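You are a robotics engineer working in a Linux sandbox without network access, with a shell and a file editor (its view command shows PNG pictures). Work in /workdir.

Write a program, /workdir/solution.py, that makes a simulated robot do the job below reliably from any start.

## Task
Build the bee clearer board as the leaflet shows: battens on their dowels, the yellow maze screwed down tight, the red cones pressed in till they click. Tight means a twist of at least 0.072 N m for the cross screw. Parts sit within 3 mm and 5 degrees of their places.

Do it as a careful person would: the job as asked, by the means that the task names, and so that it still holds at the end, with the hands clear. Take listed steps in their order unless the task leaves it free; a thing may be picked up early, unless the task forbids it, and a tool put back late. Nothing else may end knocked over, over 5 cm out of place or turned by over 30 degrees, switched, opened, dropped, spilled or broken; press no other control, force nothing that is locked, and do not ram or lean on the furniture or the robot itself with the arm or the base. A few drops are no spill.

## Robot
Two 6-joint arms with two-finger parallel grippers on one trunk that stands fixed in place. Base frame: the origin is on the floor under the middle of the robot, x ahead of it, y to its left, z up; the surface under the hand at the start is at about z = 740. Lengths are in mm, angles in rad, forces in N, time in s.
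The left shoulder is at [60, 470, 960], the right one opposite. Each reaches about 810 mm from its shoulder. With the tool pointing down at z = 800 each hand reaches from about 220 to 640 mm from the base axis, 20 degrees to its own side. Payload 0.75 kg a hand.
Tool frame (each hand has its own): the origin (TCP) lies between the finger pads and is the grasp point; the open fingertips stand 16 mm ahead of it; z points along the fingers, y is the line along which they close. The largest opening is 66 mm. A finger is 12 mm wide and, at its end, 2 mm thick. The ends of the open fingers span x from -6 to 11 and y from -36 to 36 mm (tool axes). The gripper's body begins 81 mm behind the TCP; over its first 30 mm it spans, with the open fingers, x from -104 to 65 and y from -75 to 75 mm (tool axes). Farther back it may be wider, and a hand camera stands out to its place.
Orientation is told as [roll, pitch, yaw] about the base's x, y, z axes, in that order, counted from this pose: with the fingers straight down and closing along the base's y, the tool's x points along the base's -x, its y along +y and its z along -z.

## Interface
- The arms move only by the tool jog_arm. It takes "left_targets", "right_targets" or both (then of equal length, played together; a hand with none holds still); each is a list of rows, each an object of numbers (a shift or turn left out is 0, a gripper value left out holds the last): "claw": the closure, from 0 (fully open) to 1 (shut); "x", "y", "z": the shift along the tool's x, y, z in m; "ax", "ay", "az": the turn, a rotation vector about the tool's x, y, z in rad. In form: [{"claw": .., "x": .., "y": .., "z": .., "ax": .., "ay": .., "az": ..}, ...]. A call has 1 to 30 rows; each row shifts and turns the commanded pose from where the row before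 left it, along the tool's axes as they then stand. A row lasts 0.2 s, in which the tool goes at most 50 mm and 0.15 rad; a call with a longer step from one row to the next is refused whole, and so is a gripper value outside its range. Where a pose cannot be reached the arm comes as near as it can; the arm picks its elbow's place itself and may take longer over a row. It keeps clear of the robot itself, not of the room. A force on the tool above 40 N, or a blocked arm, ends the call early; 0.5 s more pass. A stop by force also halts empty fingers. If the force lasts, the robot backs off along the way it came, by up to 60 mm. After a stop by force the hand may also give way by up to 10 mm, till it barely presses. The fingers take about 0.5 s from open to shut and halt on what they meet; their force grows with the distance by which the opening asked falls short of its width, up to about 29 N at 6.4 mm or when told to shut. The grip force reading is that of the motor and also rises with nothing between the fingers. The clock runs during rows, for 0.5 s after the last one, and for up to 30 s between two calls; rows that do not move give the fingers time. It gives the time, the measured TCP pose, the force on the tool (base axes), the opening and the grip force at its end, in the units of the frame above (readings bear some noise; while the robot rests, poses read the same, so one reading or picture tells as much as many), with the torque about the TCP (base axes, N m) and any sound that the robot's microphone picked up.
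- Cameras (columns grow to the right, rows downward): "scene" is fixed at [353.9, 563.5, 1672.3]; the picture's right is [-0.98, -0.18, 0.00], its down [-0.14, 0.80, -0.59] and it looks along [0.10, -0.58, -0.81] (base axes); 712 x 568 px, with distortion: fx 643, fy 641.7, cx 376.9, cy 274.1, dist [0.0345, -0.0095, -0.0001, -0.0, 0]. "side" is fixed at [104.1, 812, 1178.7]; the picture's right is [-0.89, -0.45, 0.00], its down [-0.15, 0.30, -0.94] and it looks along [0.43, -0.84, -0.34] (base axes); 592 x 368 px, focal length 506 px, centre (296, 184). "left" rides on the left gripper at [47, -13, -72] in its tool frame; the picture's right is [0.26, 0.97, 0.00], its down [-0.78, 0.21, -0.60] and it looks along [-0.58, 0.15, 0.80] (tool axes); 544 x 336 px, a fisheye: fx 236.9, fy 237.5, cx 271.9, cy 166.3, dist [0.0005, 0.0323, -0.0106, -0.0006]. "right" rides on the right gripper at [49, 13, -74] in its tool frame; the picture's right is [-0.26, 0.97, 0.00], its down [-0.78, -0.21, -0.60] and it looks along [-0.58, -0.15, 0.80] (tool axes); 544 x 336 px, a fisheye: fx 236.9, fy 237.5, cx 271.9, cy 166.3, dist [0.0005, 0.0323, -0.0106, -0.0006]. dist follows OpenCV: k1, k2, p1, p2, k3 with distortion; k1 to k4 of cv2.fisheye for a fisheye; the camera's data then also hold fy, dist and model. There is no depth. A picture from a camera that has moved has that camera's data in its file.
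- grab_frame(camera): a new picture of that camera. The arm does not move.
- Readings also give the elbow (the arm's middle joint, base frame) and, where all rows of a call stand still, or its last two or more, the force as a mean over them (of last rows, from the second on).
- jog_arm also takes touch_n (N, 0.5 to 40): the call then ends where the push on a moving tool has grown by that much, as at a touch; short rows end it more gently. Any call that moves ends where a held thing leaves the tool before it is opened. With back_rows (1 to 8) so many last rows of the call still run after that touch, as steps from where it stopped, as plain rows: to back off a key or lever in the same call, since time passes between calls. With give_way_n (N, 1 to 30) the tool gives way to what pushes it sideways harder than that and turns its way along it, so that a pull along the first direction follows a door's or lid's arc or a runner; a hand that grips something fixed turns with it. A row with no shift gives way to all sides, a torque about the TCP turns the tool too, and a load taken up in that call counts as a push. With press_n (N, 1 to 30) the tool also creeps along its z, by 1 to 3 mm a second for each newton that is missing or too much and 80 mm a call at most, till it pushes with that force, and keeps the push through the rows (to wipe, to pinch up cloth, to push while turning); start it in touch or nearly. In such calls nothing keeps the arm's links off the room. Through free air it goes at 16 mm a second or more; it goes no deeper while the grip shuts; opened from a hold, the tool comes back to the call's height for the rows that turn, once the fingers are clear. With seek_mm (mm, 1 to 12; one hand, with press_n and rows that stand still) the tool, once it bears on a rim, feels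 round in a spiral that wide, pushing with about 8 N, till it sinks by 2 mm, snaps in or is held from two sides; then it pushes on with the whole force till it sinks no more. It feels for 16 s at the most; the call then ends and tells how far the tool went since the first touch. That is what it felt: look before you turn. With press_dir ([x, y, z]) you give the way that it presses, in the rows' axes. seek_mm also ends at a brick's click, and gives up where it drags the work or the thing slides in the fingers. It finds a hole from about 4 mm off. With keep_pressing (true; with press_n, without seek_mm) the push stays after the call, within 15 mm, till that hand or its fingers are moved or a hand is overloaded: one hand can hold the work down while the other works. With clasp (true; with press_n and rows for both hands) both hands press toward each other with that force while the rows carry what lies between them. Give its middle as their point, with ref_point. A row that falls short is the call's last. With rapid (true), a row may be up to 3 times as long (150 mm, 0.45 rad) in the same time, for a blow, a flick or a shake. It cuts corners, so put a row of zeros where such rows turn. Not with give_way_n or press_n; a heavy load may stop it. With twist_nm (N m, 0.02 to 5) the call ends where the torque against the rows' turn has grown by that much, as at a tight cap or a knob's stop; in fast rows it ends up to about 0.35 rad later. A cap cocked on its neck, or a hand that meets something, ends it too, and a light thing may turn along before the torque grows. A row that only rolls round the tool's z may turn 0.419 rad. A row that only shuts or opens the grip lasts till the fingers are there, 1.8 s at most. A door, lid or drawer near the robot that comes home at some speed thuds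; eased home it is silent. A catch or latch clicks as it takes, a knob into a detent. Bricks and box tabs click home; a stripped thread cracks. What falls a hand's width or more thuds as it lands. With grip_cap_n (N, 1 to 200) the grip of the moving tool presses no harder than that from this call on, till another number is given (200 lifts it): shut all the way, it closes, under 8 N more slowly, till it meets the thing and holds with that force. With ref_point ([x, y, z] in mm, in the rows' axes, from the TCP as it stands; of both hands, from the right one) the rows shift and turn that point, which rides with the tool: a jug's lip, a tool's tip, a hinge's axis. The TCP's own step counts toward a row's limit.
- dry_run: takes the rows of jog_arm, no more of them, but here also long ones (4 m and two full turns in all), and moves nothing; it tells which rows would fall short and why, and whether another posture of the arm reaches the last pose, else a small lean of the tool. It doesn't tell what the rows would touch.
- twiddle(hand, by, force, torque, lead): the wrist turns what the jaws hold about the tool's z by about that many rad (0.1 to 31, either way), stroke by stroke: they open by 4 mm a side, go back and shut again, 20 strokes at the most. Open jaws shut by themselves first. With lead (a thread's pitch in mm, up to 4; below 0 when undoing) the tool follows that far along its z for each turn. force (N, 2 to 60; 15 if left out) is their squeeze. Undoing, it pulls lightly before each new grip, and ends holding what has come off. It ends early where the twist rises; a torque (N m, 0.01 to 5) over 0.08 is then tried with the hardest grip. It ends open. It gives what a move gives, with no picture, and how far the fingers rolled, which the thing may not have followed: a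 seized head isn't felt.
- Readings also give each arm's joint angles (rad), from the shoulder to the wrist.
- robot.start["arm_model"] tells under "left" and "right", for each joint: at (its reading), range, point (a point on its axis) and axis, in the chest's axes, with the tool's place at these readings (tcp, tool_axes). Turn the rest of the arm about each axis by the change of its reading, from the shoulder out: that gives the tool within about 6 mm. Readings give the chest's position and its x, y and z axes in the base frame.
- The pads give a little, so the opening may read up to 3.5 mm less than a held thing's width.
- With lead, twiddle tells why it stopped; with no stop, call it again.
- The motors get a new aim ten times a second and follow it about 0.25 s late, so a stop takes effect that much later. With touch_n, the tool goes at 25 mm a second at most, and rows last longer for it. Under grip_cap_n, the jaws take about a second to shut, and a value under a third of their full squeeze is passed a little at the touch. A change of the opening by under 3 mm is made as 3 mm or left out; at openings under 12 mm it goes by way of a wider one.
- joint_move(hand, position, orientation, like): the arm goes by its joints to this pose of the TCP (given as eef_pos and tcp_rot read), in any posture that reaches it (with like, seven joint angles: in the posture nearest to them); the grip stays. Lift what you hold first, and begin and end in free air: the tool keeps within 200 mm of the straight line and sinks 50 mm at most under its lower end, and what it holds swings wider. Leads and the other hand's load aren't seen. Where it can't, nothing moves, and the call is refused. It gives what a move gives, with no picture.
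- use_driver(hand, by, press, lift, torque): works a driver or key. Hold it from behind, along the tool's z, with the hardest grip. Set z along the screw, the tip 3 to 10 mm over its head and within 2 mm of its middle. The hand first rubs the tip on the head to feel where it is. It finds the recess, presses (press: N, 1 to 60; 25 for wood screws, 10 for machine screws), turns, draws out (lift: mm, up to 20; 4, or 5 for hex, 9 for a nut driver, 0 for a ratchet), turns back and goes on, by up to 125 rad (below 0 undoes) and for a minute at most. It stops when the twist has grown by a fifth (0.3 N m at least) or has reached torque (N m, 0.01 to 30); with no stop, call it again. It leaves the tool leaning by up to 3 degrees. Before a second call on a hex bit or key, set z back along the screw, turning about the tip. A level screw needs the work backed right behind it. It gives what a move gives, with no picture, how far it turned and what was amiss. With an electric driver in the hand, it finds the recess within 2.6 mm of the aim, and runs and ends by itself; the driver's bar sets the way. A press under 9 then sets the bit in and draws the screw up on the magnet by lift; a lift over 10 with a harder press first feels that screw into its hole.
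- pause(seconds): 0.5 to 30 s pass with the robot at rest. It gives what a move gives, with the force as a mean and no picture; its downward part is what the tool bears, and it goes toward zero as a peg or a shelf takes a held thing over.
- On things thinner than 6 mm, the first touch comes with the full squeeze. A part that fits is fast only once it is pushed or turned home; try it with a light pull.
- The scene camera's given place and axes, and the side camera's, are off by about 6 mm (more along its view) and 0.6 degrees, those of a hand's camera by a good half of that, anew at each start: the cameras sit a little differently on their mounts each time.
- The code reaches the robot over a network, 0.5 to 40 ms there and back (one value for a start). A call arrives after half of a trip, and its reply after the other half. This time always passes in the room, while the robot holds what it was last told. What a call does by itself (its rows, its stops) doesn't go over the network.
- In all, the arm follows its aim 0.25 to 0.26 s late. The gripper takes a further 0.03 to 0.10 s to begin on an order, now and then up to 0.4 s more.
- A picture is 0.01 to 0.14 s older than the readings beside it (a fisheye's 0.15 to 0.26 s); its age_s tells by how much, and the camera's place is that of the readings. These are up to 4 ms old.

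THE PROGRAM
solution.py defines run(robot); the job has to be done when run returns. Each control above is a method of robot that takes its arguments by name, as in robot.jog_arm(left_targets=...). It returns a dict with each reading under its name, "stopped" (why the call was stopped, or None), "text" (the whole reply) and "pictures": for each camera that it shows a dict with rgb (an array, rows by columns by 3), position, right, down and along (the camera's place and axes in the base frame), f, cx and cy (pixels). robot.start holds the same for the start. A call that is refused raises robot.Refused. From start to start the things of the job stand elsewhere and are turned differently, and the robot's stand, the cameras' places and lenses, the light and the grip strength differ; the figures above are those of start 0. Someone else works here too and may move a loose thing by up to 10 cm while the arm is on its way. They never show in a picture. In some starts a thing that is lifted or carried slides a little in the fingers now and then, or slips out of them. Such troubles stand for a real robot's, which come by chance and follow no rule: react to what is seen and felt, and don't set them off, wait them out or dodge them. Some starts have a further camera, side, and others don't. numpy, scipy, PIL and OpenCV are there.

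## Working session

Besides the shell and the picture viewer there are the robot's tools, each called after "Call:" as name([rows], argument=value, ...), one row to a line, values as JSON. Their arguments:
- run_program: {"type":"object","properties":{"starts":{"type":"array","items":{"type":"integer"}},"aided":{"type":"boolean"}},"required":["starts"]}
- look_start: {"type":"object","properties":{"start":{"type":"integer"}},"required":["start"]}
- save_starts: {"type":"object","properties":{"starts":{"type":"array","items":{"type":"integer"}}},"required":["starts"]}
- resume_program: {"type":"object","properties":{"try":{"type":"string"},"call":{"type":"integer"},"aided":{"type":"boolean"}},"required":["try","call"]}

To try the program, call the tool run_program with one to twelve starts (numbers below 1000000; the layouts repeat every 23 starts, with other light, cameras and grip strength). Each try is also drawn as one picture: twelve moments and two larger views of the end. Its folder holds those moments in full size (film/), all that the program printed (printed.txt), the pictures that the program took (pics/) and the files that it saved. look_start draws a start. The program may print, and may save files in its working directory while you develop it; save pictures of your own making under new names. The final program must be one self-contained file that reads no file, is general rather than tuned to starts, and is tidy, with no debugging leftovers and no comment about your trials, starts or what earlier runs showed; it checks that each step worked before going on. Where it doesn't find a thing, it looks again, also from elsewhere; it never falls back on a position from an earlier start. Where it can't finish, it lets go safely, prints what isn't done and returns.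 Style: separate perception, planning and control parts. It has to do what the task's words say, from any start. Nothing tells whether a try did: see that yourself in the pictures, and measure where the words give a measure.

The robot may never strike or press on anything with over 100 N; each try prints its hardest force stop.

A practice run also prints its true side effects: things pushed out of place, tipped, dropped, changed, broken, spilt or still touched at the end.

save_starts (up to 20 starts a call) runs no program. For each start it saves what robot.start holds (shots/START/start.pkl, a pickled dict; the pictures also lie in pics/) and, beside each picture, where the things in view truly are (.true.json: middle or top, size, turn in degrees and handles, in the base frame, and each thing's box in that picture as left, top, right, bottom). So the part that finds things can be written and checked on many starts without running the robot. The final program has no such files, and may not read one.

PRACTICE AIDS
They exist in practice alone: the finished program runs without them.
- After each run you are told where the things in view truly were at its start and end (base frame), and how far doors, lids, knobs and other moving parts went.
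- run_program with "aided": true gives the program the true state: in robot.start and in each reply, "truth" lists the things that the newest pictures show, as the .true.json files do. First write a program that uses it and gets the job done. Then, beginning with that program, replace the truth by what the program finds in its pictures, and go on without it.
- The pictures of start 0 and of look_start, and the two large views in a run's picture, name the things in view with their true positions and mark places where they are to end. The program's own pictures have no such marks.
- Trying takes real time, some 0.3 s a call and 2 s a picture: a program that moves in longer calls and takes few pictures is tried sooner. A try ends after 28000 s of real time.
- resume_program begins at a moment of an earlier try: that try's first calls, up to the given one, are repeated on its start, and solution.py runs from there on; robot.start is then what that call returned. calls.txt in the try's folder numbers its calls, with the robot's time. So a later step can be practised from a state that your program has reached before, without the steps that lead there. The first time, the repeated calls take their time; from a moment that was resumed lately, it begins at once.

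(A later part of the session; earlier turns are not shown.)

```bash
cd /workdir && cat src/30_fit* src/35_calib* src/65_sight*
```

```text
# ======================================================================================
# Perception: fitting shapes to pictures
# ======================================================================================

def spread(across, height, tilt, turn):
    """The covariance of a twist, from its standard deviations."""
    return np.diag(np.square([across, across, height, tilt, tilt, turn]))


def carried(origin, point):
    """The matrix that retells a twist about origin as a twist about point."""
    matrix = np.eye(6)
    matrix[:3, 3:] = cross(np.eye(3), point - origin).T
    return matrix


class View:
    """A picture with its lens, its camera's pose and the pixels that show the room."""

    IMAGE_CIRCLE = 1.1

    def __init__(self, picture, camera):
        self.rgb = picture["rgb"].astype(np.float32)
        self.lens, self.camera = Lens(picture), camera
        self.usable = np.zeros(self.rgb.shape[:2], np.uint8)
        self.usable[3:-3, 3:-3] = 1
        if self.lens.fisheye:
            rows, columns = np.indices(self.usable.shape)
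            radius = np.hypot(columns - self.lens.centre[0], rows - self.lens.centre[1])
            self.usable[radius > self.IMAGE_CIRCLE * self.lens.focal[0]] = 0

    @property
    def eye(self):
        return self.camera[:3, 3]

    def project(self, points):
        return self.lens.project((points - self.eye) @ self.camera[:3, :3])

    def sees(self, points):
        pixels = np.rint(self.project(points)).astype(int)
        columns, rows = np.moveaxis(np.clip(pixels, 0, self.lens.size - 1), -1, 0)
        return (self.usable[rows, columns] > 0) & ((points - self.eye) @ self.camera[:3, 2] > 5)

    def sample(self, pixels):
        pixels = pixels.astype(np.float32)
        return cv2.remap(self.rgb, pixels[..., 0], pixels[..., 1], cv2.INTER_LINEAR,
                         borderMode=cv2.BORDER_REPLICATE)

    def hide_fingers(self, tool, opening):
        for hull in Fingers(opening).hulls():
            pixels = cv2.convexHull(np.rint(self.project(apply(tool, hull))).astype(np.int32))
            cv2.fillConvexPoly(self.usable, pixels, 0)
            cv2.polylines(self.usable, [pixels], True, 0, 4)


class Fit:
    """A shape's pose in one view, its covariance, and how much of the shape was found.

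    The support is the share of the expected edges that were found; weakest is that share among
    the edges that fix the level direction which is supported least.
    """

    def __init__(self, frame, covariance, search=None, on_edge=None):
        self.frame, self.covariance = frame, covariance
        self.found = self.support = self.weakest = 0.0
        if search is not None:
            self.found = search.worth[on_edge].sum()
            self.support = self.found / max(search.worth.sum(), 1)
            expected = search.hold() + 0.5 * np.eye(2)
            self.weakest = np.linalg.eigvals(np.linalg.solve(expected, search.hold(on_edge))).real.min()

    def good(self, support=0.65, found=30):
        return self.support >= support and self.found >= found


class EdgeSearch:
    """The tone's drops across each visible edge of a shape, within a reach in pixels."""

    LEAST_DROP, EDGE_NOISE = 9.0, 0.55

    def __init__(self, view, shape, frame, others):
        edges = moved_edges(frame, shape.edges(apply(inverse(frame), view.eye)))
        points = edges[:, 0]
        keep = view.sees(points)
        keep[keep] = ~hidden(view.eye, points[keep], others)
        edges, points = edges[keep], points[keep]
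        pixels = view.project(points)
        along = (view.project(points + 0.1 * edges[:, 1]) - pixels) / 0.1
        normals = unit(along)[:, ::-1] * (1, -1)
        outward = np.sum(normals * (view.project(points + 0.3 * edges[:, 2]) - pixels), 1)
        normals *= np.sign(outward)[:, None]
        gradient = np.stack([np.sum(normals * (view.project(points + 0.1 * axis) - pixels), 1) / 0.1
                             for axis in np.eye(3)], 1)
        self.view, self.pixels, self.normals, self.tones = view, pixels, normals, edges[:, 3]
        self.jacobian = np.hstack([gradient, cross(points - frame[:3, 3], gradient)])
        # Samples that crowd into the same pixels must not count as independent.
        self.worth = np.minimum(norm(along) / 4, 1.5)

    def hold(self, chosen=slice(None)):
        """How firmly the chosen edges fix the shape in the two level directions."""
        level = unit(self.jacobian[chosen, :2])
        return level.T * self.worth[chosen] @ level

    def uncertainty(self, covariance):
        """How far, in pixels, most edges may lie from where they are expected."""
        variances = np.sum(self.jacobian @ covariance * self.jacobian, 1)
        return np.sqrt(np.percentile(variances, 85))

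    def scan(self, reach):
        steps = np.arange(-reach - 1, reach + 1.01, 0.5)
        across = self.pixels[:, None] + steps[:, None] * self.normals[:, None]
        sideways = self.normals[:, None, ::-1] * (1, -1)
        colours = sum(self.view.sample(across + side * sideways) for side in (-0.8, 0, 0.8)) / 3
        tone = np.einsum("nsc,nc->ns", colours, self.tones)
        self.drops = np.maximum(tone[:, :-4] + tone[:, 1:-3] - tone[:, 3:-1] - tone[:, 4:], 0) / 2
        self.steps = steps[2:-2]

    def best_guess(self, mean, covariance, blur, rng):
        """The twist that lays most edges on drops, by drawing and narrowing."""
        scores = ndimage.gaussian_filter1d(np.tanh(self.drops / 40), 2 * blur, axis=1)
        scores *= self.worth[:, None]
        scores[:, [0, -1]] = 0
        rows = np.arange(0, len(scores), 1 + len(scores) // 150)
        floor = 1e-4 * covariance
        for _ in range(4):
            twists = rng.multivariate_normal(mean, covariance, 700, check_valid="ignore")
            index = np.rint((twists @ self.jacobian[rows].T - self.steps[0]) * 2).astype(int)
            total = scores[rows, np.clip(index, 0, len(self.steps) - 1)].sum(1)
            best = twists[np.argsort(-total)[:25]]
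            mean, covariance = best.mean(0), 1.3 * np.cov(best.T) + floor
        return mean

    def match(self, twist, slack):
        """For each edge the offset of the likeliest drop, and its weight."""
        drops, expected = self.drops, self.jacobian @ twist
        peaks = (drops >= np.roll(drops, 1, 1)) & (drops >= np.roll(drops, -1, 1))
        nearness = np.exp(-0.125 * ((self.steps - expected[:, None]) / slack) ** 2)
        index = np.clip((drops * peaks * nearness).argmax(1), 1, len(self.steps) - 2)
        before, peak, after = (drops[np.arange(len(index)), index + k] for k in (-1, 0, 1))
        bend = np.minimum(before - 2 * peak + after, -1e-6)
        offsets = self.steps[index] + 0.5 * np.clip(0.5 * (before - after) / bend, -1, 1)
        weights = (peak > self.LEAST_DROP) / (1 + ((offsets - expected) / slack) ** 2) ** 2
        return offsets, weights * self.worth


def fit_shape(view, shape, start, prior, others=(), seed=0):
    """Moves a shape from its start pose, within the prior covariance, onto the view's edges."""
    rng, information = np.random.default_rng(seed), np.linalg.inv(prior)
    frame, doubt, reach, rounds_at_finest = start, prior, None, 0
    while rounds_at_finest < 2:
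        search = EdgeSearch(view, shape, frame, others)
        if len(search.pixels) < 6:
            return Fit(start, prior)
        reach = min(2.5 * search.uncertainty(prior), 40) if reach is None else reach / 2.2
        reach = max(np.ceil(reach), 3)
        rounds_at_finest += reach == 3
        search.scan(reach)
        so_far, twist = twist_between(start, frame), np.zeros(6)
        if reach > 4:
            twist = search.best_guess(twist, doubt, reach / 8, rng)
        for slack in (reach / 6 + 0.5, reach / 12 + 0.6, 0.8, 0.8):
            offsets, weights = search.match(twist, slack)
            weighted = search.jacobian.T * weights / search.EDGE_NOISE ** 2
            covariance = np.linalg.inv(information + weighted @ search.jacobian)
            twist = covariance @ (weighted @ offsets - information @ so_far)
        frame, doubt = nudged(frame, twist), doubt / 5 + covariance
    offsets, weights = search.match(twist, 1.0)
    on_edge = weights > 0.25 * search.worth
    fit = Fit(frame, covariance, search, on_edge)
    fit.search, fit.on_edge, fit.offsets = search, on_edge, offsets - search.jacobian @ twist  # DEV
    return fit


def best_fit(view, shape, starts, prior, others=()):
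    """The best of the fits from several start poses."""
    fits = []
    for seed, start in enumerate(starts):
        fits.append(fit_shape(view, shape, start, prior, others, seed))
        if fits[-1].good(0.9):
            break
    return max(fits, key=lambda fit: fit.support ** 2 * np.sqrt(fit.found))


# ======================================================================================
# Perception: where the hands truly are
# ======================================================================================

def find_camera_mount(picture, told_tool, opening):
    """The hand camera's pose in the tool's axes, from the fingers' outline."""
    told = inverse(told_tool) @ told_camera_pose(picture)
    view = View(picture, told)
    view.rgb = 255 * (view.rgb / 255) ** 0.8
    lever = carried(view.eye, np.zeros(3))
    prior = lever @ spread(3.5, 4.5, 0.005, 0.005) @ lever.T
    fit = best_fit(view, Fingers(opening), [pose()] * 6, prior)
    return inverse(fit.frame) @ told, fit


class ArmModel:
    """The true tool pose from the joint readings, with the errors that calibration finds."""

    MIDDLE = np.array([0, 0.5, 1.3, 0, 1.2, 0])
    STRAIGHT = np.arctan2(Kinematics.UPPER[0], Kinematics.UPPER[2])     # the outstretched elbow
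    # Joint offsets, joint gains, base shift and tilt, link lengths, flange shift and turn.
    DEVIATIONS = np.array([0.025, 0.025, 0.025, 0.045, 0.045, 0.03] + [0.008] * 6 + [4, 4, 5, 0.008, 0.008]
                          + [1.5, 1.5] + [0.7, 0.7, 1.0, 0.003, 0.003, 0.003])

    def __init__(self, kinematics):
        self.kinematics, self.mount = kinematics, None
        self.errors = np.zeros(len(self.DEVIATIONS))

    def _base_and_flange(self):
        e, shoulder = self.errors, self.kinematics.shoulder
        return (pose(shoulder + e[12:15], rot([e[15], e[16], 0])) @ pose(-shoulder),
                pose(e[19:22], rot(e[22:25])))

    def tool(self, q):
        e, (base, flange) = self.errors, self._base_and_flange()
        tool, points, _ = self.kinematics.chain(q + e[:6] + e[6:12] * (q - self.MIDDLE))
        tool[:3, 3] += e[17:19] @ unit(np.diff(points[1:4], axis=0))
        return base @ tool @ flange

    def postures(self, tools):
        """Roughly the readings for tool poses, and how far each stretches the arm."""
        base, flange = self._base_and_flange()
        q, span = self.kinematics.postures(inverse(base) @ tools @ inverse(flange))
        return q - self.errors[:6], span - self.errors[17:19].sum()

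    def sensitivity(self, q):
        """How the tool's twist depends on the errors."""
        tool, points, _ = self.kinematics.chain(q + self.errors[:6])
        jacobian = self.kinematics.jacobian(q + self.errors[:6])
        lengths = np.vstack([unit(np.diff(points[1:4], axis=0)).T, np.zeros((3, 2))])
        return np.hstack([jacobian, jacobian * (q - self.MIDDLE),
                          carried(self.kinematics.shoulder, tool[:3, 3])[:, :5], lengths,
                          np.kron(np.eye(2), tool[:3, :3])])

    def joints_for(self, tool):
        """The readings at which the tool truly has this pose, or None."""
        q = self.postures(tool)[0]
        q[2] = max(q[2], self.STRAIGHT + 0.15)
        scale = np.array([1, 1, 1, 200, 200, 200])
        for _ in range(8):
            miss = twist_between(self.tool(q), tool) * scale
            if norm(miss) < 0.03:
                break
            jacobian = self.kinematics.jacobian(q + self.errors[:6]) * scale[:, None]
            q = q + np.linalg.solve(jacobian.T @ jacobian + 4 * np.eye(6), jacobian.T @ miss)
        within = np.all(q > self.kinematics.low + 0.03) and np.all(q < self.kinematics.high - 0.03)
        return q if within and q[2] > self.STRAIGHT + 0.06 and norm(miss) < 2 else None


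class Calibration:
    """A Kalman filter over both arms' errors and the board's place, fed by views of the board."""

    UNEXPLAINED = spread(0.35, 0.45, 0.002, 0.0015)
    PLANAR = np.eye(6)[:, [0, 1, 5]]

    def __init__(self, models, board):
        self.models, self.board = models, board
        deviations = np.r_[ArmModel.DEVIATIONS, ArmModel.DEVIATIONS, 0, 0, 0]
        self.covariance = np.diag(deviations ** 2)
        for model in models.values():
            model.errors[:] = 0

    def _errors_of(self, hand):
        size = len(ArmModel.DEVIATIONS)
        return slice(HANDS.index(hand) * size, (HANDS.index(hand) + 1) * size)

    def board_may_have_moved(self, distance, turn):
        self.covariance[-3:, -3:] += np.diag(np.square([distance, distance, turn]))

    def _effect(self, hand, q, point):
        """How a thing at this point seems to move with the state, and what no state explains."""
        lever = carried(self.models[hand].tool(q)[:3, 3], point)
        effect = np.zeros((6, len(self.covariance)))
        effect[:, self._errors_of(hand)] = -lever @ self.models[hand].sensitivity(q)
        return effect, lever @ self.UNEXPLAINED @ lever.T

    def doubt(self, hand, q, point):
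        """The covariance that the hand's own uncertainty adds to a thing seen at this point."""
        effect, unexplained = self._effect(hand, q, point)
        return effect @ self.covariance @ effect.T + unexplained

    def see_board(self, hand, q, view, shape, others):
        """Fits the board and learns from it. The fit tells where this hand will meet the board."""
        effect, unexplained = self._effect(hand, q, self.board.frame[:3, 3])
        effect[:, -3:] = self.PLANAR
        expected = effect @ self.covariance @ effect.T
        prior = 1.01 * expected + unexplained
        fit = best_fit(view, shape, [self.board.frame] * 3, prior, others)
        if not fit.good():
            return fit
        gain = self.covariance @ effect.T @ np.linalg.inv(prior)
        change = gain @ twist_between(self.board.frame, fit.frame)
        self.covariance -= gain @ (prior - fit.covariance) @ gain.T
        for name, model in self.models.items():
            model.errors += change[self._errors_of(name)]
        self.board.frame = nudged(self.board.frame, self.PLANAR @ change[-3:])
        camera = self.models[hand].tool(q) @ self.models[hand].mount
        fit.frame, view.camera = camera @ inverse(view.camera) @ fit.frame, camera
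        return fit


# ======================================================================================
# Control: looking
# ======================================================================================

class Sight:
    """Looks through the hand cameras and keeps the things' poses up to date."""

    IN_HAND = np.array([1.5, 0.6, 1.0, 0.02, 0.04, 0.015])
    IN_BOTH_HANDS = np.array([1.5, 0.6, 1.0, 0.02, 0.004, 0.004])
    BY_THE_HEAD = np.array([0.7, 0.4, 0.3, 0.015, 0.035, 0.001])

    def __init__(self, rig, room):
        self.rig, self.room = rig, room
        self.board = Part(BOARD, None)
        self.forget()

    def forget(self):
        """Starts the calibration afresh."""
        models = {hand: arm.model for hand, arm in self.rig.arms.items()}
        self.calibration = Calibration(models, self.board)

    def board_was_touched(self):
        self.calibration.board_may_have_moved(2.0, 0.006)

    @property
    def assembly(self):
        return Assembly([thing for thing in self.room.things if thing.seat is not None])

    def _in_the_way(self, part):
        """The things that may hide a part; an obstacle's box is too rough for that."""
        return [thing for thing in self.room.things if thing is not part and not isinstance(thing.shape, Lump)]

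    def board_in(self, arm, view):
        """The board's pose as this hand will meet it."""
        assembly, loose = self.assembly, [thing for thing in self._in_the_way(self.board) if thing.seat is None]
        for distance, turn in ((0.3, 0.001), (8.0, 0.03)):
            self.calibration.board_may_have_moved(distance, turn)
            fit = self.calibration.see_board(arm.hand, arm.q, view, assembly, loose)
            note("board", view, fit, self.board.frame)  # DEV
            if fit.good():
                return fit.frame
        raise Mishap("the board is not seen where it was")

    def _fit(self, view, part, start, prior, pivot):
        lever = carried(pivot, start[:3, 3])
        fit = best_fit(view, part.shape, [start] * 3, lever @ prior @ lever.T, self._in_the_way(part))
        note(part.shape.name, view, fit, start)  # DEV
        if not fit.good(0.5 if part.shape in (CONE, SCREW) else 0.6, 5 if part.shape is SCREW else 10) or fit.weakest < 0.4:
            raise Mishap(f"the {part.shape.name} is not seen where it was")
        return fit.frame

    def resting(self, arm, view, part, across=2.5, turn=0.03):
        """The pose of a part that lies about where it is thought to."""
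        pivot = arm.tool[:3, 3] * (1, 1, 0) + part.frame[2, 3] * EZ
        turn *= 4 if part.shape is CONE else 1
        prior = spread(across, 0.5, 0.02 if part.shape is CONE else 0.004, turn)
        if part.shape is CONE:
            pivot = part.frame[:3, 3]
        prior += self.calibration.doubt(arm.hand, arm.q, pivot)
        return squared_up(part.shape, self._fit(view, part, part.frame, prior, pivot))

    def locate(self, arm, view, part):
        """The pose of a part that is to be gripped, as this hand will meet it."""
        if part.seat is not None:
            return self.board_in(arm, view) @ part.local
        if part.carrier is not None and part.carrier.shape is BLOCK:
            return self.resting(arm, view, part.carrier) @ part.local
        try:
            part.frame = self.resting(arm, view, part)
        except Mishap:
            part.frame = self.resting(arm, view, part, 7, 0.08)
        return part.frame

    def held(self, arm, view, hold):
        """Measures how a held part lies in this hand."""
        axes = np.kron(np.eye(2), arm.tool[:3, :3])
        deviations = (self.BY_THE_HEAD if hold.part.shape is SCREW else
                      self.IN_BOTH_HANDS if len(hold.arms) == 2 else self.IN_HAND)
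        prior, pivot = axes @ np.diag(deviations ** 2) @ axes.T, apply(arm.tool, Fingers.PAD)
        if hold.part.shape is SCREW:
            pivot = hold.part.frame[:3, 3]
        for widening in (1, 2 if hold.part.shape is SCREW else 4):
            try:
                frame = self._fit(view, hold.part, hold.expected(arm), widening ** 2 * prior, pivot)
            except Mishap:
                if widening > 1:
                    raise
            else:
                return hold.regrip(arm, inverse(frame) @ arm.tool)

    def off_seat(self, arm, view, part, seat):
        """How far each hole of a part seems to lie from its seat, across the line of sight."""
        seated = self.board_in(arm, view) @ seat
        prior = spread(1.2, 2.0, 0.08 if part.shape is CONE else 2.0 / norm(part.shape.holes).max(), 0.01)
        found, wanted = (apply(frame, part.shape.holes)
                         for frame in (self._fit(view, part, seated, prior, seated[:3, 3]), seated))
        return norm(cross(found - wanted, unit(wanted - view.eye)))

    def screw_seat(self, arm, view, seat):
        """Where a screw's seat on the maze is, as this hand will meet it."""
        (maze,) = self.room.of(MAZE)
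        self.board_was_touched()
        with contextlib.suppress(Mishap):
            self.board_in(arm, view)
        return self.resting(arm, view, maze, 1.5, 0.01) @ inverse(maze.local) @ seat

    def standing_proud(self, view, screw, seated, expected):
        """How far a screw's head stands above its seat."""
        start = raised(seated, expected)
        frame = self._fit(view, screw, start, spread(0.25, 1.2, 0.015, 0.001), start[:3, 3])
        return frame[2, 3] - seated[2, 3]
```

```bash
cd /workdir && cat src/70_hands* src/75_screws*
```

```text
# ======================================================================================
# Control: taking, carrying and fitting parts
# ======================================================================================

class Hold:
    """A part in one hand or in both, with each tool's pose in the part's axes."""

    def __init__(self, part, grips):
        self.part, self.arms, self.origin = part, list(grips), part.frame
        self.grips = {arm: grip.tool for arm, grip in grips.items()}
        self.opening = min(grip.opening for grip in grips.values())
        self.widths = {arm: arm.opening for arm in grips}
        part.carrier, part.seat = self.arms[0], None
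        self.regrip(self.arms[0], self.grips[self.arms[0]])

    def regrip(self, arm, grip):
        self.grips[arm] = grip
        self.part.local = inverse(self.grips[self.arms[0]])

    def expected(self, arm):
        """The part's pose by this hand's grip, and in line with the other hand if that holds it too."""
        frame, pivot = arm.tool @ inverse(self.grips[arm]), apply(arm.tool, Fingers.PAD)
        for other in set(self.arms) - {arm}:
            assumed, actual = (unit(apply(tool, Fingers.PAD) - pivot) for tool in (frame @ self.grips[other], other.tool))
            frame = pose(pivot, rot(cross(assumed, actual))) @ shifted(frame, -pivot)
        return frame

    def tools(self, frame):
        """The tools' poses that bring the part to this pose."""
        return {arm: frame @ grip for arm, grip in self.grips.items()}

    def slipped(self):
        return [arm for arm, width in self.widths.items() if arm.opening < 0.55 * width]


def all_raised(tools, height):
    return {arm: raised(tool, height) for arm, tool in tools.items()}


class Hands:
    """The basic things that the hands do with parts."""

    HOVER, LIFT, CARRYING_SPEED = 38.0, 32.0, 0.7

    def __init__(self, rig, room, sight):
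        self.rig, self.room, self.sight, self.board = rig, room, sight, sight.board
        self.hold = None

    def travel(self, arm, tool, opening=None):
        """Takes a tool to a pose, over whatever is in the way."""
        load = self.hold.part if self.hold and arm in self.hold.arms else None
        stations = route(arm, arm.joints_for(tool), self.room, load)
        self.rig.swing_through(arm, stations, self.CARRYING_SPEED if load else 1.0, opening=opening)
        note("travel", len(stations), twist_between(tool, arm.tool) * [1, 1, 1, 1e3, 1e3, 1e3])  # DEV

    def rise(self, arms, height):
        self.rig.glide({arm: raised(arm.tool, height) for arm in arms})

    def park(self, arm):
        """Moves a hand up and aside, out of the other's way."""
        rest = pose(arm.shoulder * (0, 0.9, 0) + (370, 0, 960), DOWN)
        if norm(arm.tool[:3, 3] - rest[:3, 3]) > 30:
            self.travel(arm, rest)

    def make_room_for(self, arms):
        for arm in self.rig.arms.values():
            if arm not in arms:
                self.park(arm)

    def reach_round(self, part, grips):
        """Brings open fingers round a part, having looked at it from close by."""
        self.make_room_for(grips)
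        expected = {arm: part.frame @ grip.tool for arm, grip in grips.items()}
        for arm, grip in grips.items():
            self.travel(arm, raised(expected[arm], self.HOVER), grip.opening)
        goals = {arm: self.sight.locate(arm, self.rig.look(arm), part) @ grip.tool for arm, grip in grips.items()}
        if any(norm(arm.misses(goal, [np.zeros(3)])[0, :2]) > 3 for arm, goal in goals.items()):
            self.rig.glide(all_raised(goals, 24))
        self.rig.glide(all_raised(goals, 7))
        self.rig.glide(goals, free=False)
        self.rig.settle(goals, 1.1, 1.1, tries=4)
        note("reached", [twist_between(arm.tool, goal) * [1, 1, 1, 1e3, 1e3, 1e3] for arm, goal in goals.items()])  # DEV

    def shut_on(self, arms, shape):
        self.rig.set_opening(arms, 0, grip_cap_n=20 if shape is CONE else 200)
        note("shut", [arm.opening for arm in arms], [self.rig.reply[a.hand + "_gripper_force"] for a in arms])  # DEV
        if not all(shape.GRIPPED[0] < arm.opening < shape.GRIPPED[1] for arm in arms):
            raise Mishap(f"the fingers did not close on the {shape.name}")

    def take(self, part, grips):
        self.reach_round(part, grips)
        self.shut_on(grips, part.shape)
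        self.hold = Hold(part, grips)
        self.rise(grips, self.LIFT)
        self.check_hold()

    def check_hold(self):
        if self.hold.slipped():
            raise Mishap(f"the {self.hold.part.shape.name} slipped from the fingers")

    def carry(self, frame):
        """Takes the held part to a pose."""
        tools = self.hold.tools(frame)
        if len(tools) == 1:
            self.travel(*tools.popitem())
        else:
            start = self.hold.part.frame
            height = max(start[2, 3], frame[2, 3], TABLE + Board.THICK + Board.DOWEL_HEIGHT + 14)
            for station in (raised(start, height - start[2, 3]), raised(frame, height - frame[2, 3])):
                self.rig.glide(self.hold.tools(station), self.CARRYING_SPEED)
            self.rig.glide(tools)
        self.check_hold()

    def release(self):
        """Opens the fingers and draws them up."""
        hold, self.hold = self.hold, None
        hold.part.ride(self.board if resting_height(hold.part.frame[:3, 3], self.board) > TABLE else None)
        self.rig.set_opening(hold.arms, hold.opening)
        self.rise(hold.arms, self.HOVER)

    def put_down(self, frame):
        """Sets the held part down at a pose and lets go of it."""
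        hold = self.hold
        self.carry(raised(frame, 22))
        for arm in hold.arms:
            self.sight.held(arm, self.rig.look(arm), hold)
        self.rig.glide(hold.tools(raised(frame, 6)))
        self.rig.glide(hold.tools(raised(frame, -0.7)), free=False)
        note("put", twist_between(frame, hold.part.frame) * [1, 1, 1, 1e3, 1e3, 1e3])  # DEV
        self.release()
        hold.part.frame = at_rest(hold.part.shape, frame)
        self.sight.board_was_touched()

    def let_go(self):
        """Frees the hands after a mishap; a part that is still held is put back."""
        hold = self.hold
        with contextlib.suppress(Mishap):
            if hold is not None and not hold.slipped():
                self.rig.glide({arm: raised(arm.tool, 25) for arm in hold.arms})
                self.put_down(hold.origin)
        with contextlib.suppress(Mishap):
            if self.hold is not None and len(hold.slipped()) < len(hold.arms):
                height = resting_height(hold.part.frame[:3, 3], self.board) + 26
                self.rig.glide({arm: raised(arm.tool, min(height - arm.tool[2, 3], 0))
                                for arm in hold.arms if arm not in hold.slipped()}, 0.3, free=False)
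        if self.hold is not None:
            self.hold = None
            hold.part.ride(None)
        for arm in self.rig.arms.values():
            self.rig.set_opening([arm], min(arm.opening + 14, Fingers.WIDEST))
            if arm.tool[2, 3] < TABLE + 80:
                with contextlib.suppress(Mishap):
                    self.rise([arm], 45)
        self.sight.board_was_touched()

    def pull_board(self, batten, grips, place):
        """Slides the board to a place by a batten that sits on its dowels."""
        self.reach_round(batten, grips)
        self.shut_on(grips, LONG)
        shift = place @ inverse(self.board.frame)
        self.rig.glide({arm: shift @ arm.tool for arm in grips}, 0.3, free=False)
        self.board.frame = place
        self.sight.calibration.board_may_have_moved(4, 0.015)
        self.rig.set_opening(grips, min(grip.opening for grip in grips.values()))
        self.rise(grips, self.HOVER)
        for arm in grips:
            self.sight.board_in(arm, self.rig.look(arm))

    def press_in(self, arm):
        """Presses on what is held, harder step by step. Tells whether it clicked."""
        start = arm.q
        with contextlib.suppress(Mishap):
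            for force in (10, 17, 22, 26, 30, 34, 38):
                if self.rig.clicked:
                    break
                self.rig.swing({arm: arm.pressing(start, -force * EZ)}, free=False)
                note("press", force, arm.tool[:3, 3], arm.force, self.rig.clicked)  # DEV
        self.rig.swing({arm: arm.q}, free=False)
        return self.rig.clicked

    def _aim(self, seat):
        """Looks at the held part and the board. Returns the tools' poses that seat the part."""
        hold, goals = self.hold, {}
        for arm in hold.arms:
            view = self.rig.look(arm)
            self.sight.held(arm, view, hold)
            goals[arm] = self.sight.board_in(arm, view) @ seat @ hold.grips[arm]
        return goals

    def _mating_points(self):
        """For each hand the points of the held part that it has to aim, in its tool's axes."""
        points = {arm: apply(inverse(grip), self.hold.part.shape.holes) for arm, grip in self.hold.grips.items()}
        if len(points) == 1:
            return points
        return {arm: own[[norm(own).argmin()]] for arm, own in points.items()}

    def mate(self, seat, depth):
        """Lowers the held part onto its seat on the board; it has to slide in by depth."""
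        hold = self.hold
        self.carry(raised(self.board.frame @ seat, depth + 14))
        goals = self._aim(seat)
        for attempt in range(6):
            self.rig.glide(all_raised(goals, depth + 3.5))
            goals, points = self._aim(seat), self._mating_points()

            def heights():
                return {arm: -arm.misses(goals[arm], points[arm])[:, 2].mean() for arm in hold.arms}

            self.rig.settle(all_raised(goals, depth + 3), 0.55, 1.5, points)
            note("over", [arm.misses(goals[arm], points[arm]) for arm in hold.arms])  # DEV
            self.rig.glide(all_raised(goals, depth - 7), 0.1, free=False)
            note("down", [arm.misses(goals[arm], points[arm]) for arm in hold.arms], [a.force for a in hold.arms])  # DEV
            self.sight.board_was_touched()
            if max(heights().values()) > depth - 3:
                radii = [0.6, 1, 1.3, 1.5] + [1.6] * 5 + [2.2] * 6 + [1.5, 0.7, 0]
                self.rig.follow({arm: arm.circling(arm.joints_for(raised(goals[arm], depth - 7)), radii)
                                 for arm in hold.arms}, free=False)
                note("circled", [arm.misses(goals[arm], points[arm]) for arm in hold.arms], [a.force for a in hold.arms])  # DEV
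            self.check_hold()
            if max(heights().values()) <= depth - 3:
                self.rig.glide(all_raised(goals, -2), 0.15, free=False)
                note("home", [arm.misses(goals[arm], points[arm]) for arm in hold.arms], [a.force for a in hold.arms])  # DEV
                return goals
            self.rig.glide(all_raised(goals, depth + 8))
        raise Mishap(f"the {hold.part.shape.name} does not go onto its seat")

    def lap_in(self, seat):
        """Lays a short batten in between the long ones, and nudges it along till it drops on its dowels.

        Its shoulders have less play than a hand can aim for. So it is first brought in a little
        inside its seat, where the long battens stand at full height and guide the shoulders.
        """
        hold, (arm,) = self.hold, self.hold.arms
        camera = hold.grips[arm] @ arm.model.mount
        near, far = sorted(SHORT.holes, key=lambda hole: norm(hole - camera[:3, 3]))
        along, outward = unit(far - near), np.sign(seat[0, 3]) * seat[0, :3]

        def offset(ahead, out, near_up, far_up):
            turn = rot(cross(along, (far_up - near_up) * EZ) / norm(far - near))
            return pose(near + ahead * along + out * outward + near_up * EZ - turn @ near, turn)

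        def tool(*offsets):
            return seated @ offset(*offsets) @ hold.grips[arm]

        def state():  # DEV
            m = apply(inverse(seated) @ arm.tool @ inverse(hold.grips[arm]), np.array([near, far])) - (near, far)  # DEV
            return np.c_[m @ along, m @ outward, m[:, 2]], arm.force  # DEV

        for attempt in range(4):
            self.carry(self.board.frame @ seat @ offset(0, 27, 28, 28))
            seated = self._aim(seat)[arm] @ inverse(hold.grips[arm])
            self.rig.trace(arm, [tool(3.5, -5, 27, 33), tool(3.5, -5, 22, 31)])
            self.rig.settle({arm: tool(3.5, -5, 22, 31)}, 1.2, 1.5, self._mating_points(), 3)
            note("over", state())  # DEV
            self.rig.trace(arm, [tool(3.5, -5, 13, 23), tool(-3, -5, 13, 23), tool(-3, -5, 11, 11), tool(-1.5, -5, 8, 7)], 4)
            note("landed", state())  # DEV
            self.sight.board_was_touched()
            self.check_hold()
            if (apply(inverse(seated) @ hold.part.frame, SHORT.holes) - SHORT.holes)[:, 2].max() < 12.5:
                self.rig.set_opening([arm], SHORT.WIDTH + 4)
                self.rig.trace(arm, [tool(0, out, up, up) for out, up in
                                     ((-3, 8), (1, 7), (4.5, 6), (0, 5), (-4.5, 4), (0, 3), (5.5, 3), (0, 2), (-4, 2), (0, 1))], 4)
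                note("home", state())  # DEV
                return
            self.rig.glide({arm: tool(0, -5, 28, 28)})
        raise Mishap("the short batten does not go between the long ones")


# ======================================================================================
# Control: setting and tightening screws
# ======================================================================================

class Screwing:
    """Sets screws into the maze and turns them home between the fingertips."""

    LONG_STROKE, SHORT_STROKE, LAST_STROKE, ROW_ROLL = 5.0, 2.4, 1.2, 0.4
    SEATING_TWIST = 0.04

    def __init__(self, hands):
        self.hands, self.rig, self.sight = hands, hands.rig, hands.sight

    def insert(self, seat):
        """Lets the held screw down into its hole and leaves it standing there."""
        hold, (arm,) = self.hands.hold, self.hands.hold.arms
        seated = self.hands.board.frame @ seat

        def tip_at(offset):
            return hold.tools(shifted(seated, offset + Screw.LENGTH * EZ))

        # The shiny tip shows by its colour against the plain yellow between the maze's holes.
        sight = (tip_at(0)[arm] @ arm.model.mount)[:3, 3] - seated[:3, 3]
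        aside = 5 * EZ + 10 * sight * (1, 1, 0) / sight[2] - 13.5 * np.sign(seat[0, 3]) * self.hands.board.frame[:3, 0]
        self.hands.carry(shifted(seated, aside + (Screw.LENGTH + 12) * EZ))
        for attempt in range(24):
            if attempt % 3 == 0:
                self.rig.glide(tip_at(aside))
                self.rig.settle(tip_at(aside), 2.0, 2.0, tries=3)
                view = self.rig.look(arm)
                with contextlib.suppress(Mishap):
                    seated = self.sight.screw_seat(arm, view, seat)
                with contextlib.suppress(Mishap):
                    self.sight.held(arm, view, hold)
                self.rig.glide(tip_at(6 * EZ))
            if self._peck(arm, seated, tip_at) < -1.8:
                for depth in (6, 9):
                    self.rig.glide(tip_at(-depth * EZ), free=False)
                    note("down", self._tip(seated), arm.force)  # DEV
                self.hands.check_hold()
                if self._tip(seated)[2] < -5:
                    note("in", self.rig.look(arm))  # DEV
                    self.hands.release()
                    hold.part.seat, hold.part.local = seat, raised(seat, Screw.STANDING)
                    return
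            self.hands.rise([arm], 5 - self._tip(seated)[2])
            self.hands.check_hold()
        raise Mishap("the screw does not go into its hole")

    def _tip(self, seated):
        return apply(self.hands.hold.part.frame, SCREW.holes[0]) - seated[:3, 3]

    def _peck(self, arm, seated, tip_at):
        """Dips the tip towards the hole by the shoulder alone, which keeps its line. Gives its height."""
        points = [apply(self.hands.hold.part.local, SCREW.holes[0])]
        shoulder = carried(arm.tool[:3, 3], seated[:3, 3])[:3] @ arm.kinematics.jacobian(arm.q)[:, 1]
        way = shoulder / shoulder[2]
        self.rig.glide(tip_at(2.5 * way))
        for _ in range(5):
            tip = self._tip(seated)
            if norm(tip - tip[2] * way) < 0.4 and 1 < tip[2] < 4.5:
                break
            self.rig.swing({arm: arm.correction(tip_at(np.clip(tip[2], 1.5, 4) * way)[arm], points)})
        tip = self._tip(seated)
        self.rig.swing({arm: arm.q - np.eye(6)[1] * (tip[2] + 3) / shoulder[2]}, free=False)
        note("peck", tip - tip[2] * way, self._tip(seated))  # DEV
        return self._tip(seated)[2]

    def drive(self, screw):
        """Turns a standing screw down till it bears, and then tight."""
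        arm = min(self.rig.arms.values(), key=lambda arm: upright_strain([arm], [screw.frame[:3, 3]])[0])
        seated, proud = self.hands.board.frame @ screw.seat, screw.local[2, 3] - screw.seat[2, 3]
        heading = heading_of(seated[:3, 3] - arm.shoulder)

        def over(height, stroke, aside=0.0):
            """The tool's pose before a stroke, with the head that far along the pads."""
            axes = tool_axes(heading + stroke / 2)
            return pose(seated[:3, 3] + (Fingers.TIP + height) * EZ - aside * axes[:, 0], axes)

        def look(stroke):
            nonlocal seated, proud
            self.rig.glide({arm: raised(arm.tool, seated[2, 3] + Fingers.TIP + 15 - arm.tool[2, 3])}, opening=32)
            self.rig.swing({arm: arm.joints_for(over(15, stroke))})
            view = self.rig.look(arm)
            seated = self.sight.screw_seat(arm, view, screw.seat)
            proud = self.sight.standing_proud(view, screw, seated, max(proud, 0))
            screw.local = raised(screw.seat, proud)
            note("proud", proud)  # DEV
            self.rig.glide({arm: over(max(proud, 0) + 3, stroke)}, opening=18)

        self.hands.make_room_for([arm])
        self.hands.travel(arm, over(30, self.LONG_STROKE), 32)
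        for count in range(18):
            stroke = self.LONG_STROKE if proud > 0.9 else self.SHORT_STROKE
            if count % 3 == 0:
                look(stroke)
            bears = self._stroke(arm, over(max(proud - 1, 0.5), stroke), stroke, twist_nm=self.SEATING_TWIST)
            proud -= stroke / (2 * np.pi) * Screw.PITCH
            if bears and proud < 1.2 or proud < -0.6:
                break
        # The pads hold more twist in a quick stroke than in a slow one.
        for count in range(8):
            if count % 2 == 0:
                look(self.LAST_STROKE)
            self._stroke(arm, over(0.5, self.LAST_STROKE, 2.0), self.LAST_STROKE, 2.0)
        look(0)
        self.hands.rise([arm], self.hands.HOVER)
        if proud > 1:
            raise Mishap("the screw does not come down")

    def _stroke(self, arm, start, angle, aside=0.0, **options):
        """Grips the head, turns it and opens again. Tells whether the twist ended the stroke."""
        turn_back = arm.joints_for(start)[5] - arm.q[5]
        if abs(turn_back) > 0.3:
            self._roll(arm, turn_back, 0.0)
        self.rig.glide({arm: start}, free=False)
        self.rig.settle({arm: start}, 0.7, 0.7, tries=3)
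        miss = twist_between(arm.tool, start)[:3]  # DEV
        self.hands.shut_on([arm], SCREW)
        roll = arm.q[5]  # DEV
        stopped = self._roll(arm, angle, aside, **options)
        note("stroke", miss, arm.q[5] - roll, arm.opening, stopped or "")  # DEV
        self.rig.set_opening([arm], 18)
        return stopped is not None and "left the tool" not in stopped

    def _roll(self, arm, angle, aside, **options):
        """Rolls the tool quickly round a line that runs so far aside of its own axis."""
        pivot = arm.kinematics.forward(arm.aim) @ pose(aside * EX)
        angles = np.linspace(0, angle, int(np.ceil(abs(angle) / self.ROW_ROLL - 1e-6)) + 1)[1:]
        aims = [arm.kinematics.postures(pivot @ pose(axes=rot_z(a)) @ pose(-aside * EX))[0] for a in angles]
        return self.rig.send({arm: arm.rows_for(aims)}, **options)
```

```bash
cd /workdir && cat src/80_survey* src/90_job*
```

```text
# ======================================================================================
# Control: looking over the table
# ======================================================================================

Shot = collections.namedtuple("Shot", "view arm q shows_board")


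class Survey:
    """Finds the board and everything round it, and calibrates the arms on the way."""

    # Stations: a point of the board as it first lay (x mirrored for the right arm), distance and turn.
    CLOSE = [(230, 20, 330, 0), (150, 0, 290, 0), (120, 30, 190, 0), (200, -20, 200, -0.7), (240, 70, 220, 1.2)]
    WIDE = [(170, 150, 250, 0.4), (370, 130, 270, 0), (370, -90, 270, 0)]

    def __init__(self, hands):
        self.hands, self.rig, self.room, self.sight = hands, hands.rig, hands.room, hands.sight
        self.board, self.first_place, self.calibrated = hands.board, None, False

    def look_round(self):
        """Brings the room up to date. Looks again from elsewhere while a part is missing."""
        for arm in self.rig.arms.values():
            if arm.model.mount is None:
                self._find_mount(arm)
            self.hands.park(arm)
        if not self.calibrated:
            self.sight.forget()
            self._find_board()
            self.first_place = self.board.frame
        for shift in ((0, 0), (-50, -50), (50, 40)):
            shots = [shot for arm in self.rig.arms.values() for shot in self._shots(arm, shift)]
            for view, arm, q, _ in shots:
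                view.camera = arm.model.tool(q) @ arm.model.mount
            chart = Chart([shot.view for shot in shots])
            if not self.calibrated:
                self.room.front, self.room.right = find_table_edges(chart)
                self.calibrated = True
            if self._take_stock(chart):
                break

    def _find_mount(self, arm):
        def mount():
            picture = self.rig.picture(arm.hand)
            return find_camera_mount(picture, told_tool_pose(self.rig.reply, arm.hand), arm.opening)

        found = [mount()]
        self.hands.park(arm)
        found.append(mount())
        note("mount", [(m[:3, 3], fit.support) for m, fit in found])  # DEV
        arm.model.mount = max(found, key=lambda pair: pair[1].support)[0]

    def _distant_views(self):
        """Views of the whole table with their cameras' doubt: the fixed cameras first, then the hands."""
        for camera in self.rig.fixed_cameras:
            picture = self.rig.picture(camera)
            yield View(picture, told_camera_pose(picture)), spread(6, 8, 0.011, 0.011)
        for arm, x in itertools.product(self.rig.arms.values(), (520, 440)):
            tool = looking_at(arm, np.array([x, 0.3 * arm.shoulder[1] - 60, TABLE]), 340)
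            if tool is not None:
                self.hands.travel(arm, tool, Fingers.WIDEST)
                view = self.rig.look(arm)
                self.hands.park(arm)
                yield view, spread(8, 8, 0.05, 0.05)

    def _find_board(self):
        for view, doubt in self._distant_views():
            frame = find_board(view, self.sight.assembly, doubt, self.board.local)
            if frame is not None:
                self.board.frame = frame
                self.sight.calibration.board_may_have_moved(15, 0.02)
                if self.board not in self.room.things:
                    self.room.things.append(self.board)
                return
        raise Mishap("the board is not to be seen")

    def _shot(self, arm, point, distance, turn):
        """Looks at a point, if the arm can."""
        tool = looking_at(arm, point, distance, turn)
        if tool is None or arm.model.joints_for(tool) is None:
            return None
        self.hands.travel(arm, tool, Fingers.WIDEST)
        view = self.rig.look(arm)
        try:
            self.sight.board_in(arm, view)
        except Mishap:
            return Shot(view, arm, arm.q, False)
        return Shot(view, arm, arm.q, True)

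    def _shots(self, arm, shift):
        """One arm's views from its stations."""
        side = np.sign(arm.shoulder[1])
        stations = [(self.board.frame, self.CLOSE[:1] if self.calibrated else self.CLOSE),
                    (self.first_place, self.CLOSE[1:2] * self.calibrated + self.WIDE)]
        shots = [self._shot(arm, apply(frame, (side * (x + shift[0]), y + shift[1], 0)), distance, turn)
                 for frame, own in stations for x, y, distance, turn in own]
        shots = [shot for shot in shots if shot is not None]
        self.hands.park(arm)
        if sum(shot.shows_board for shot in shots) < (1 if self.calibrated else 4):
            self._find_board()
            raise Mishap(f"the {arm.hand} hand did not see the board")
        return shots

    def _take_stock(self, chart):
        """Finds all that is not fixed anew. Tells whether all parts are there."""
        room, complete = self.room, True
        blocks = room.of(BLOCK)
        room.things[:] = [thing for thing in room.things if thing.seat is not None
                          or thing in [self.board] + blocks or thing.carrier in blocks]
        for shape in (LONG, SHORT, MAZE, CONE, BLOCK):
            wanted = max(sum(slot.shape is shape for slot in SLOTS), 1) - len(room.of(shape))
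            frames = find_parts(chart, shape, wanted, room, self.board) if wanted else []
            complete &= len(frames) == wanted
            for part in [Part(shape, frame) for frame in frames]:
                room.things.append(part)
                if resting_height(part.frame[:3, 3], self.board) > TABLE:
                    part.ride(self.board)
                for at in ScrewBlock.SCREWS if shape is BLOCK else ():
                    room.things.append(Part(SCREW, pose(at), part))
        room.things += find_lumps(chart, room)
        note("stock", chart, room)  # DEV
        return complete


# ======================================================================================
# The job
# ======================================================================================

class Job:
    """Fills the slots in the leaflet's order, and looks round anew after each mishap."""

    MISHAPS, STEPS = 14, 120

    def __init__(self, robot):
        self.rig, self.room = Rig(robot), Room()
        self.sight = Sight(self.rig, self.room)
        self.hands = Hands(self.rig, self.room, self.sight)
        self.screwing, self.survey = Screwing(self.hands), Survey(self.hands)
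        self.arms, self.board = list(self.rig.arms.values()), self.sight.board
        self.planner = Planner(self.arms, self.room, self.board)
        self.place, self.tight, self.mishaps = None, [], 0
        self.surveyed = self.inspected = False

    def run(self):
        for _ in range(self.STEPS):
            checkpoint(self)  # DEV
            try:
                if not self.step():
                    break
            except Mishap as mishap:
                print(f"Mishap: {mishap}.")
                note("MISHAP", mishap)  # DEV
                self.mishaps, self.surveyed = self.mishaps + 1, False
                self.hands.let_go()
                if self.mishaps > self.MISHAPS:
                    break
        with contextlib.suppress(Mishap):
            self.hands.make_room_for([])
        undone = [slot.name for slot in SLOTS if not self.done(slot)]
        print("Not done: " + ", ".join(undone) + "." if undone else "The board is built.")

    def occupant(self, slot):
        return next((part for part in self.room.of(slot.shape) if part.seat is not None
                     and norm(part.seat[:3, 3] - slot.seats[0][:3, 3]) < 1), None)

    def done(self, slot):
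        part = self.occupant(slot)
        return part is not None and (slot.shape is not SCREW or part in self.tight)

    def loose(self, shape):
        return [part for part in self.room.of(shape) if part.seat is None]

    def step(self):
        """Does the next thing that is to be done. Tells whether there was one."""
        pending = [slot for slot in SLOTS if not self.done(slot)]
        if not self.surveyed:
            self.survey.look_round()
            self.recognise_seated()
            self.surveyed = True
        elif not pending:
            if self.inspected:
                return False
            self.inspect()
        elif pending[0] is not SLOTS[0] and not self.board_is_in_place():
            self.bring_board()
        else:
            self.work_on([slot for slot in pending if slot.shape is pending[0].shape])
        return True

    def board_is_in_place(self):
        return self.place is not None and norm(self.board.frame[:3, 3] - self.place[:3, 3]) < 25

    def work_on(self, slots):
        """Takes the nearest loose part a step towards one of these alike slots."""
        shape = slots[0].shape
        empty = [slot for slot in slots if self.occupant(slot) is None][:1 if shape is LONG else None]
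        if not empty:
            screw = self.occupant(slots[0])
            self.screwing.drive(screw)
            self.tight.append(screw)
            return
        if not self.loose(shape):
            raise Mishap(f"no {shape.name} is to be found")
        part, slot = min(itertools.product(self.loose(shape), empty), key=lambda pair: norm(
            pair[0].frame[:2, 3] - (self.board.frame @ pair[1].seats[0])[:2, 3]))
        note("WORK", slot.name, part.frame[:3, 3])  # DEV
        if shape is LONG:
            self.take_long(part, self.board.frame @ slot.seats[0])
            self.fit(part, slot.seats[0])
        elif shape is CONE and is_lying(part.frame):
            self.shift(part, self.planner.righting(part, slot))
        else:
            move = self.planner.fitting(part, slot)
            relay = None
            if shape is not SCREW and (move is None or move.cost > 2 * Planner.EASY):
                relay = self.planner.relay(part, slot)
            if move is None or relay is not None and relay.cost < move.cost:
                self.shift(part, relay)
            else:
                note("fit", move.arm.hand, move.cost, np.degrees(tilt_of(DOWN @ (part.frame @ move.grip.tool)[:3, :3])))  # DEV
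                seat = min(slot.seats, key=lambda seat: np.abs(self.board.frame @ seat - move.target).sum())
                self.hands.take(part, {move.arm: move.grip})
                self.fit(part, seat)

    def shift(self, part, move):
        """Carries out a planned move to a resting place."""
        if move is None:
            raise Mishap(f"the {part.shape.name} cannot be taken where it lies")
        note("shift", part.shape.name, move.arm.hand, move.cost, move.target[:3, 3], np.degrees(tilt_of(move.target)))  # DEV
        self.hands.take(part, {move.arm: move.grip})
        self.hands.put_down(move.target)

    def long_grips(self, batten, target):
        if batten.frame[:3, 0] @ target[:3, 0] < 0:
            batten.frame = batten.frame @ pose(axes=rot_z(np.pi))
        grips = self.planner.two_handed(batten, target)
        if grips is None:
            raise Mishap("a long batten or its place is out of reach")
        return grips

    def take_long(self, batten, target):
        self.hands.take(batten, self.long_grips(batten, target))

    def bring_board(self):
        """Takes a step towards pulling the board within reach, since its far side is not."""
        place = self.planner.working_place()
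        way = self.planner.board_way(place)
        intruders = [thing for thing in self.planner.intruders(way) if thing.shape in (LONG, SHORT, MAZE, CONE)]
        part = min(intruders, key=lambda thing: thing.shape is LONG, default=None)
        if part is None:
            batten = self.occupant(SLOTS[0])
            self.hands.pull_board(batten, self.long_grips(batten, place @ batten.seat), place)
            self.place = place
        elif part.shape is LONG:
            ride = self.board.frame @ pose((0, 45, 0))
            self.take_long(part, ride)
            self.hands.put_down(ride)
        else:
            self.shift(part, self.planner.clearing(part, way))

    def fit(self, part, seat):
        """Puts the held part onto its seat, and checks that it sits there."""
        if part.shape is SCREW:
            self.screwing.insert(seat)
            return
        self.rig.clicked = False
        if part.shape is SHORT:
            self.hands.lap_in(seat)
        else:
            self.hands.mate(seat, {LONG: Board.DOWEL_HEIGHT, MAZE: Board.PEG_HEIGHT, CONE: Cone.COLLAR}[part.shape])
        clicked = part.shape is not CONE or self.hands.press_in(self.hands.hold.arms[0])
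        self.hands.release()
        if not clicked:
            raise Mishap("the cone did not click")
        if part.shape is CONE:
            part.seat = part.local = seat
        elif not self.sits(part, seat, (0.9, -0.5, 0)):
            raise Mishap(f"the {part.shape.name} does not sit on its seat")

    def sits(self, part, seat, turns):
        """Looks whether a part is on a seat, and notes it as fitted or as loose."""
        holes, found = apply(self.board.frame @ seat, part.shape.holes), part.frame
        part.carrier, part.seat, part.local = self.board, seat, seat
        for point in holes if part.shape is LONG else [holes.mean(0)]:
            if not any(self._seems_to_sit(part, point, turn) for turn in turns):
                part.seat, part.frame = None, found
                return False
        return True

    def _seems_to_sit(self, part, point, turn):
        arm = min(self.arms, key=lambda arm: norm(arm.shoulder - point))
        tool = looking_at(arm, point, 175, turn * np.sign(arm.shoulder[1]), deg(24))
        if tool is None:
            return False
        self.hands.make_room_for([arm])
        self.hands.travel(arm, tool, Fingers.WIDEST)
        try:
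            misses = self.sight.off_seat(arm, self.rig.look(arm), part, part.seat)
        except Mishap:
            return False
        near = norm(apply(part.frame, part.shape.holes) - point) < 130
        note("sits", part.shape.name, misses[near])  # DEV
        return misses[near].max() < 2.0

    def recognise_seated(self):
        """Counts battens and the maze as fitted where they are found on their seats."""
        for slot in SLOTS:
            for part, seat in itertools.product(self.loose(slot.shape), slot.seats):
                points = [np.sort(apply(frame, slot.shape.holes), 0) for frame in (part.frame, self.board.frame @ seat)]
                if (slot.shape in (LONG, SHORT, MAZE) and self.occupant(slot) is None
                        and np.abs(points[0] - points[1])[:, :2].max() < 10):
                    self.sits(part, seat, (0.9, -0.5, 0))

    def inspect(self):
        """Checks, from another side, that nothing has left its seat during the later steps."""
        parts = [self.occupant(slot) for slot in SLOTS if slot.shape is not SCREW]
        for part in sorted(parts, key=lambda part: part.frame[1, 3]):
            if not self.sits(part, part.seat, (-0.5, 0.9, 0)):
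                raise Mishap(f"a {part.shape.name} has left its seat")
        self.inspected = True


def run(robot):
    Job(robot).run()
```

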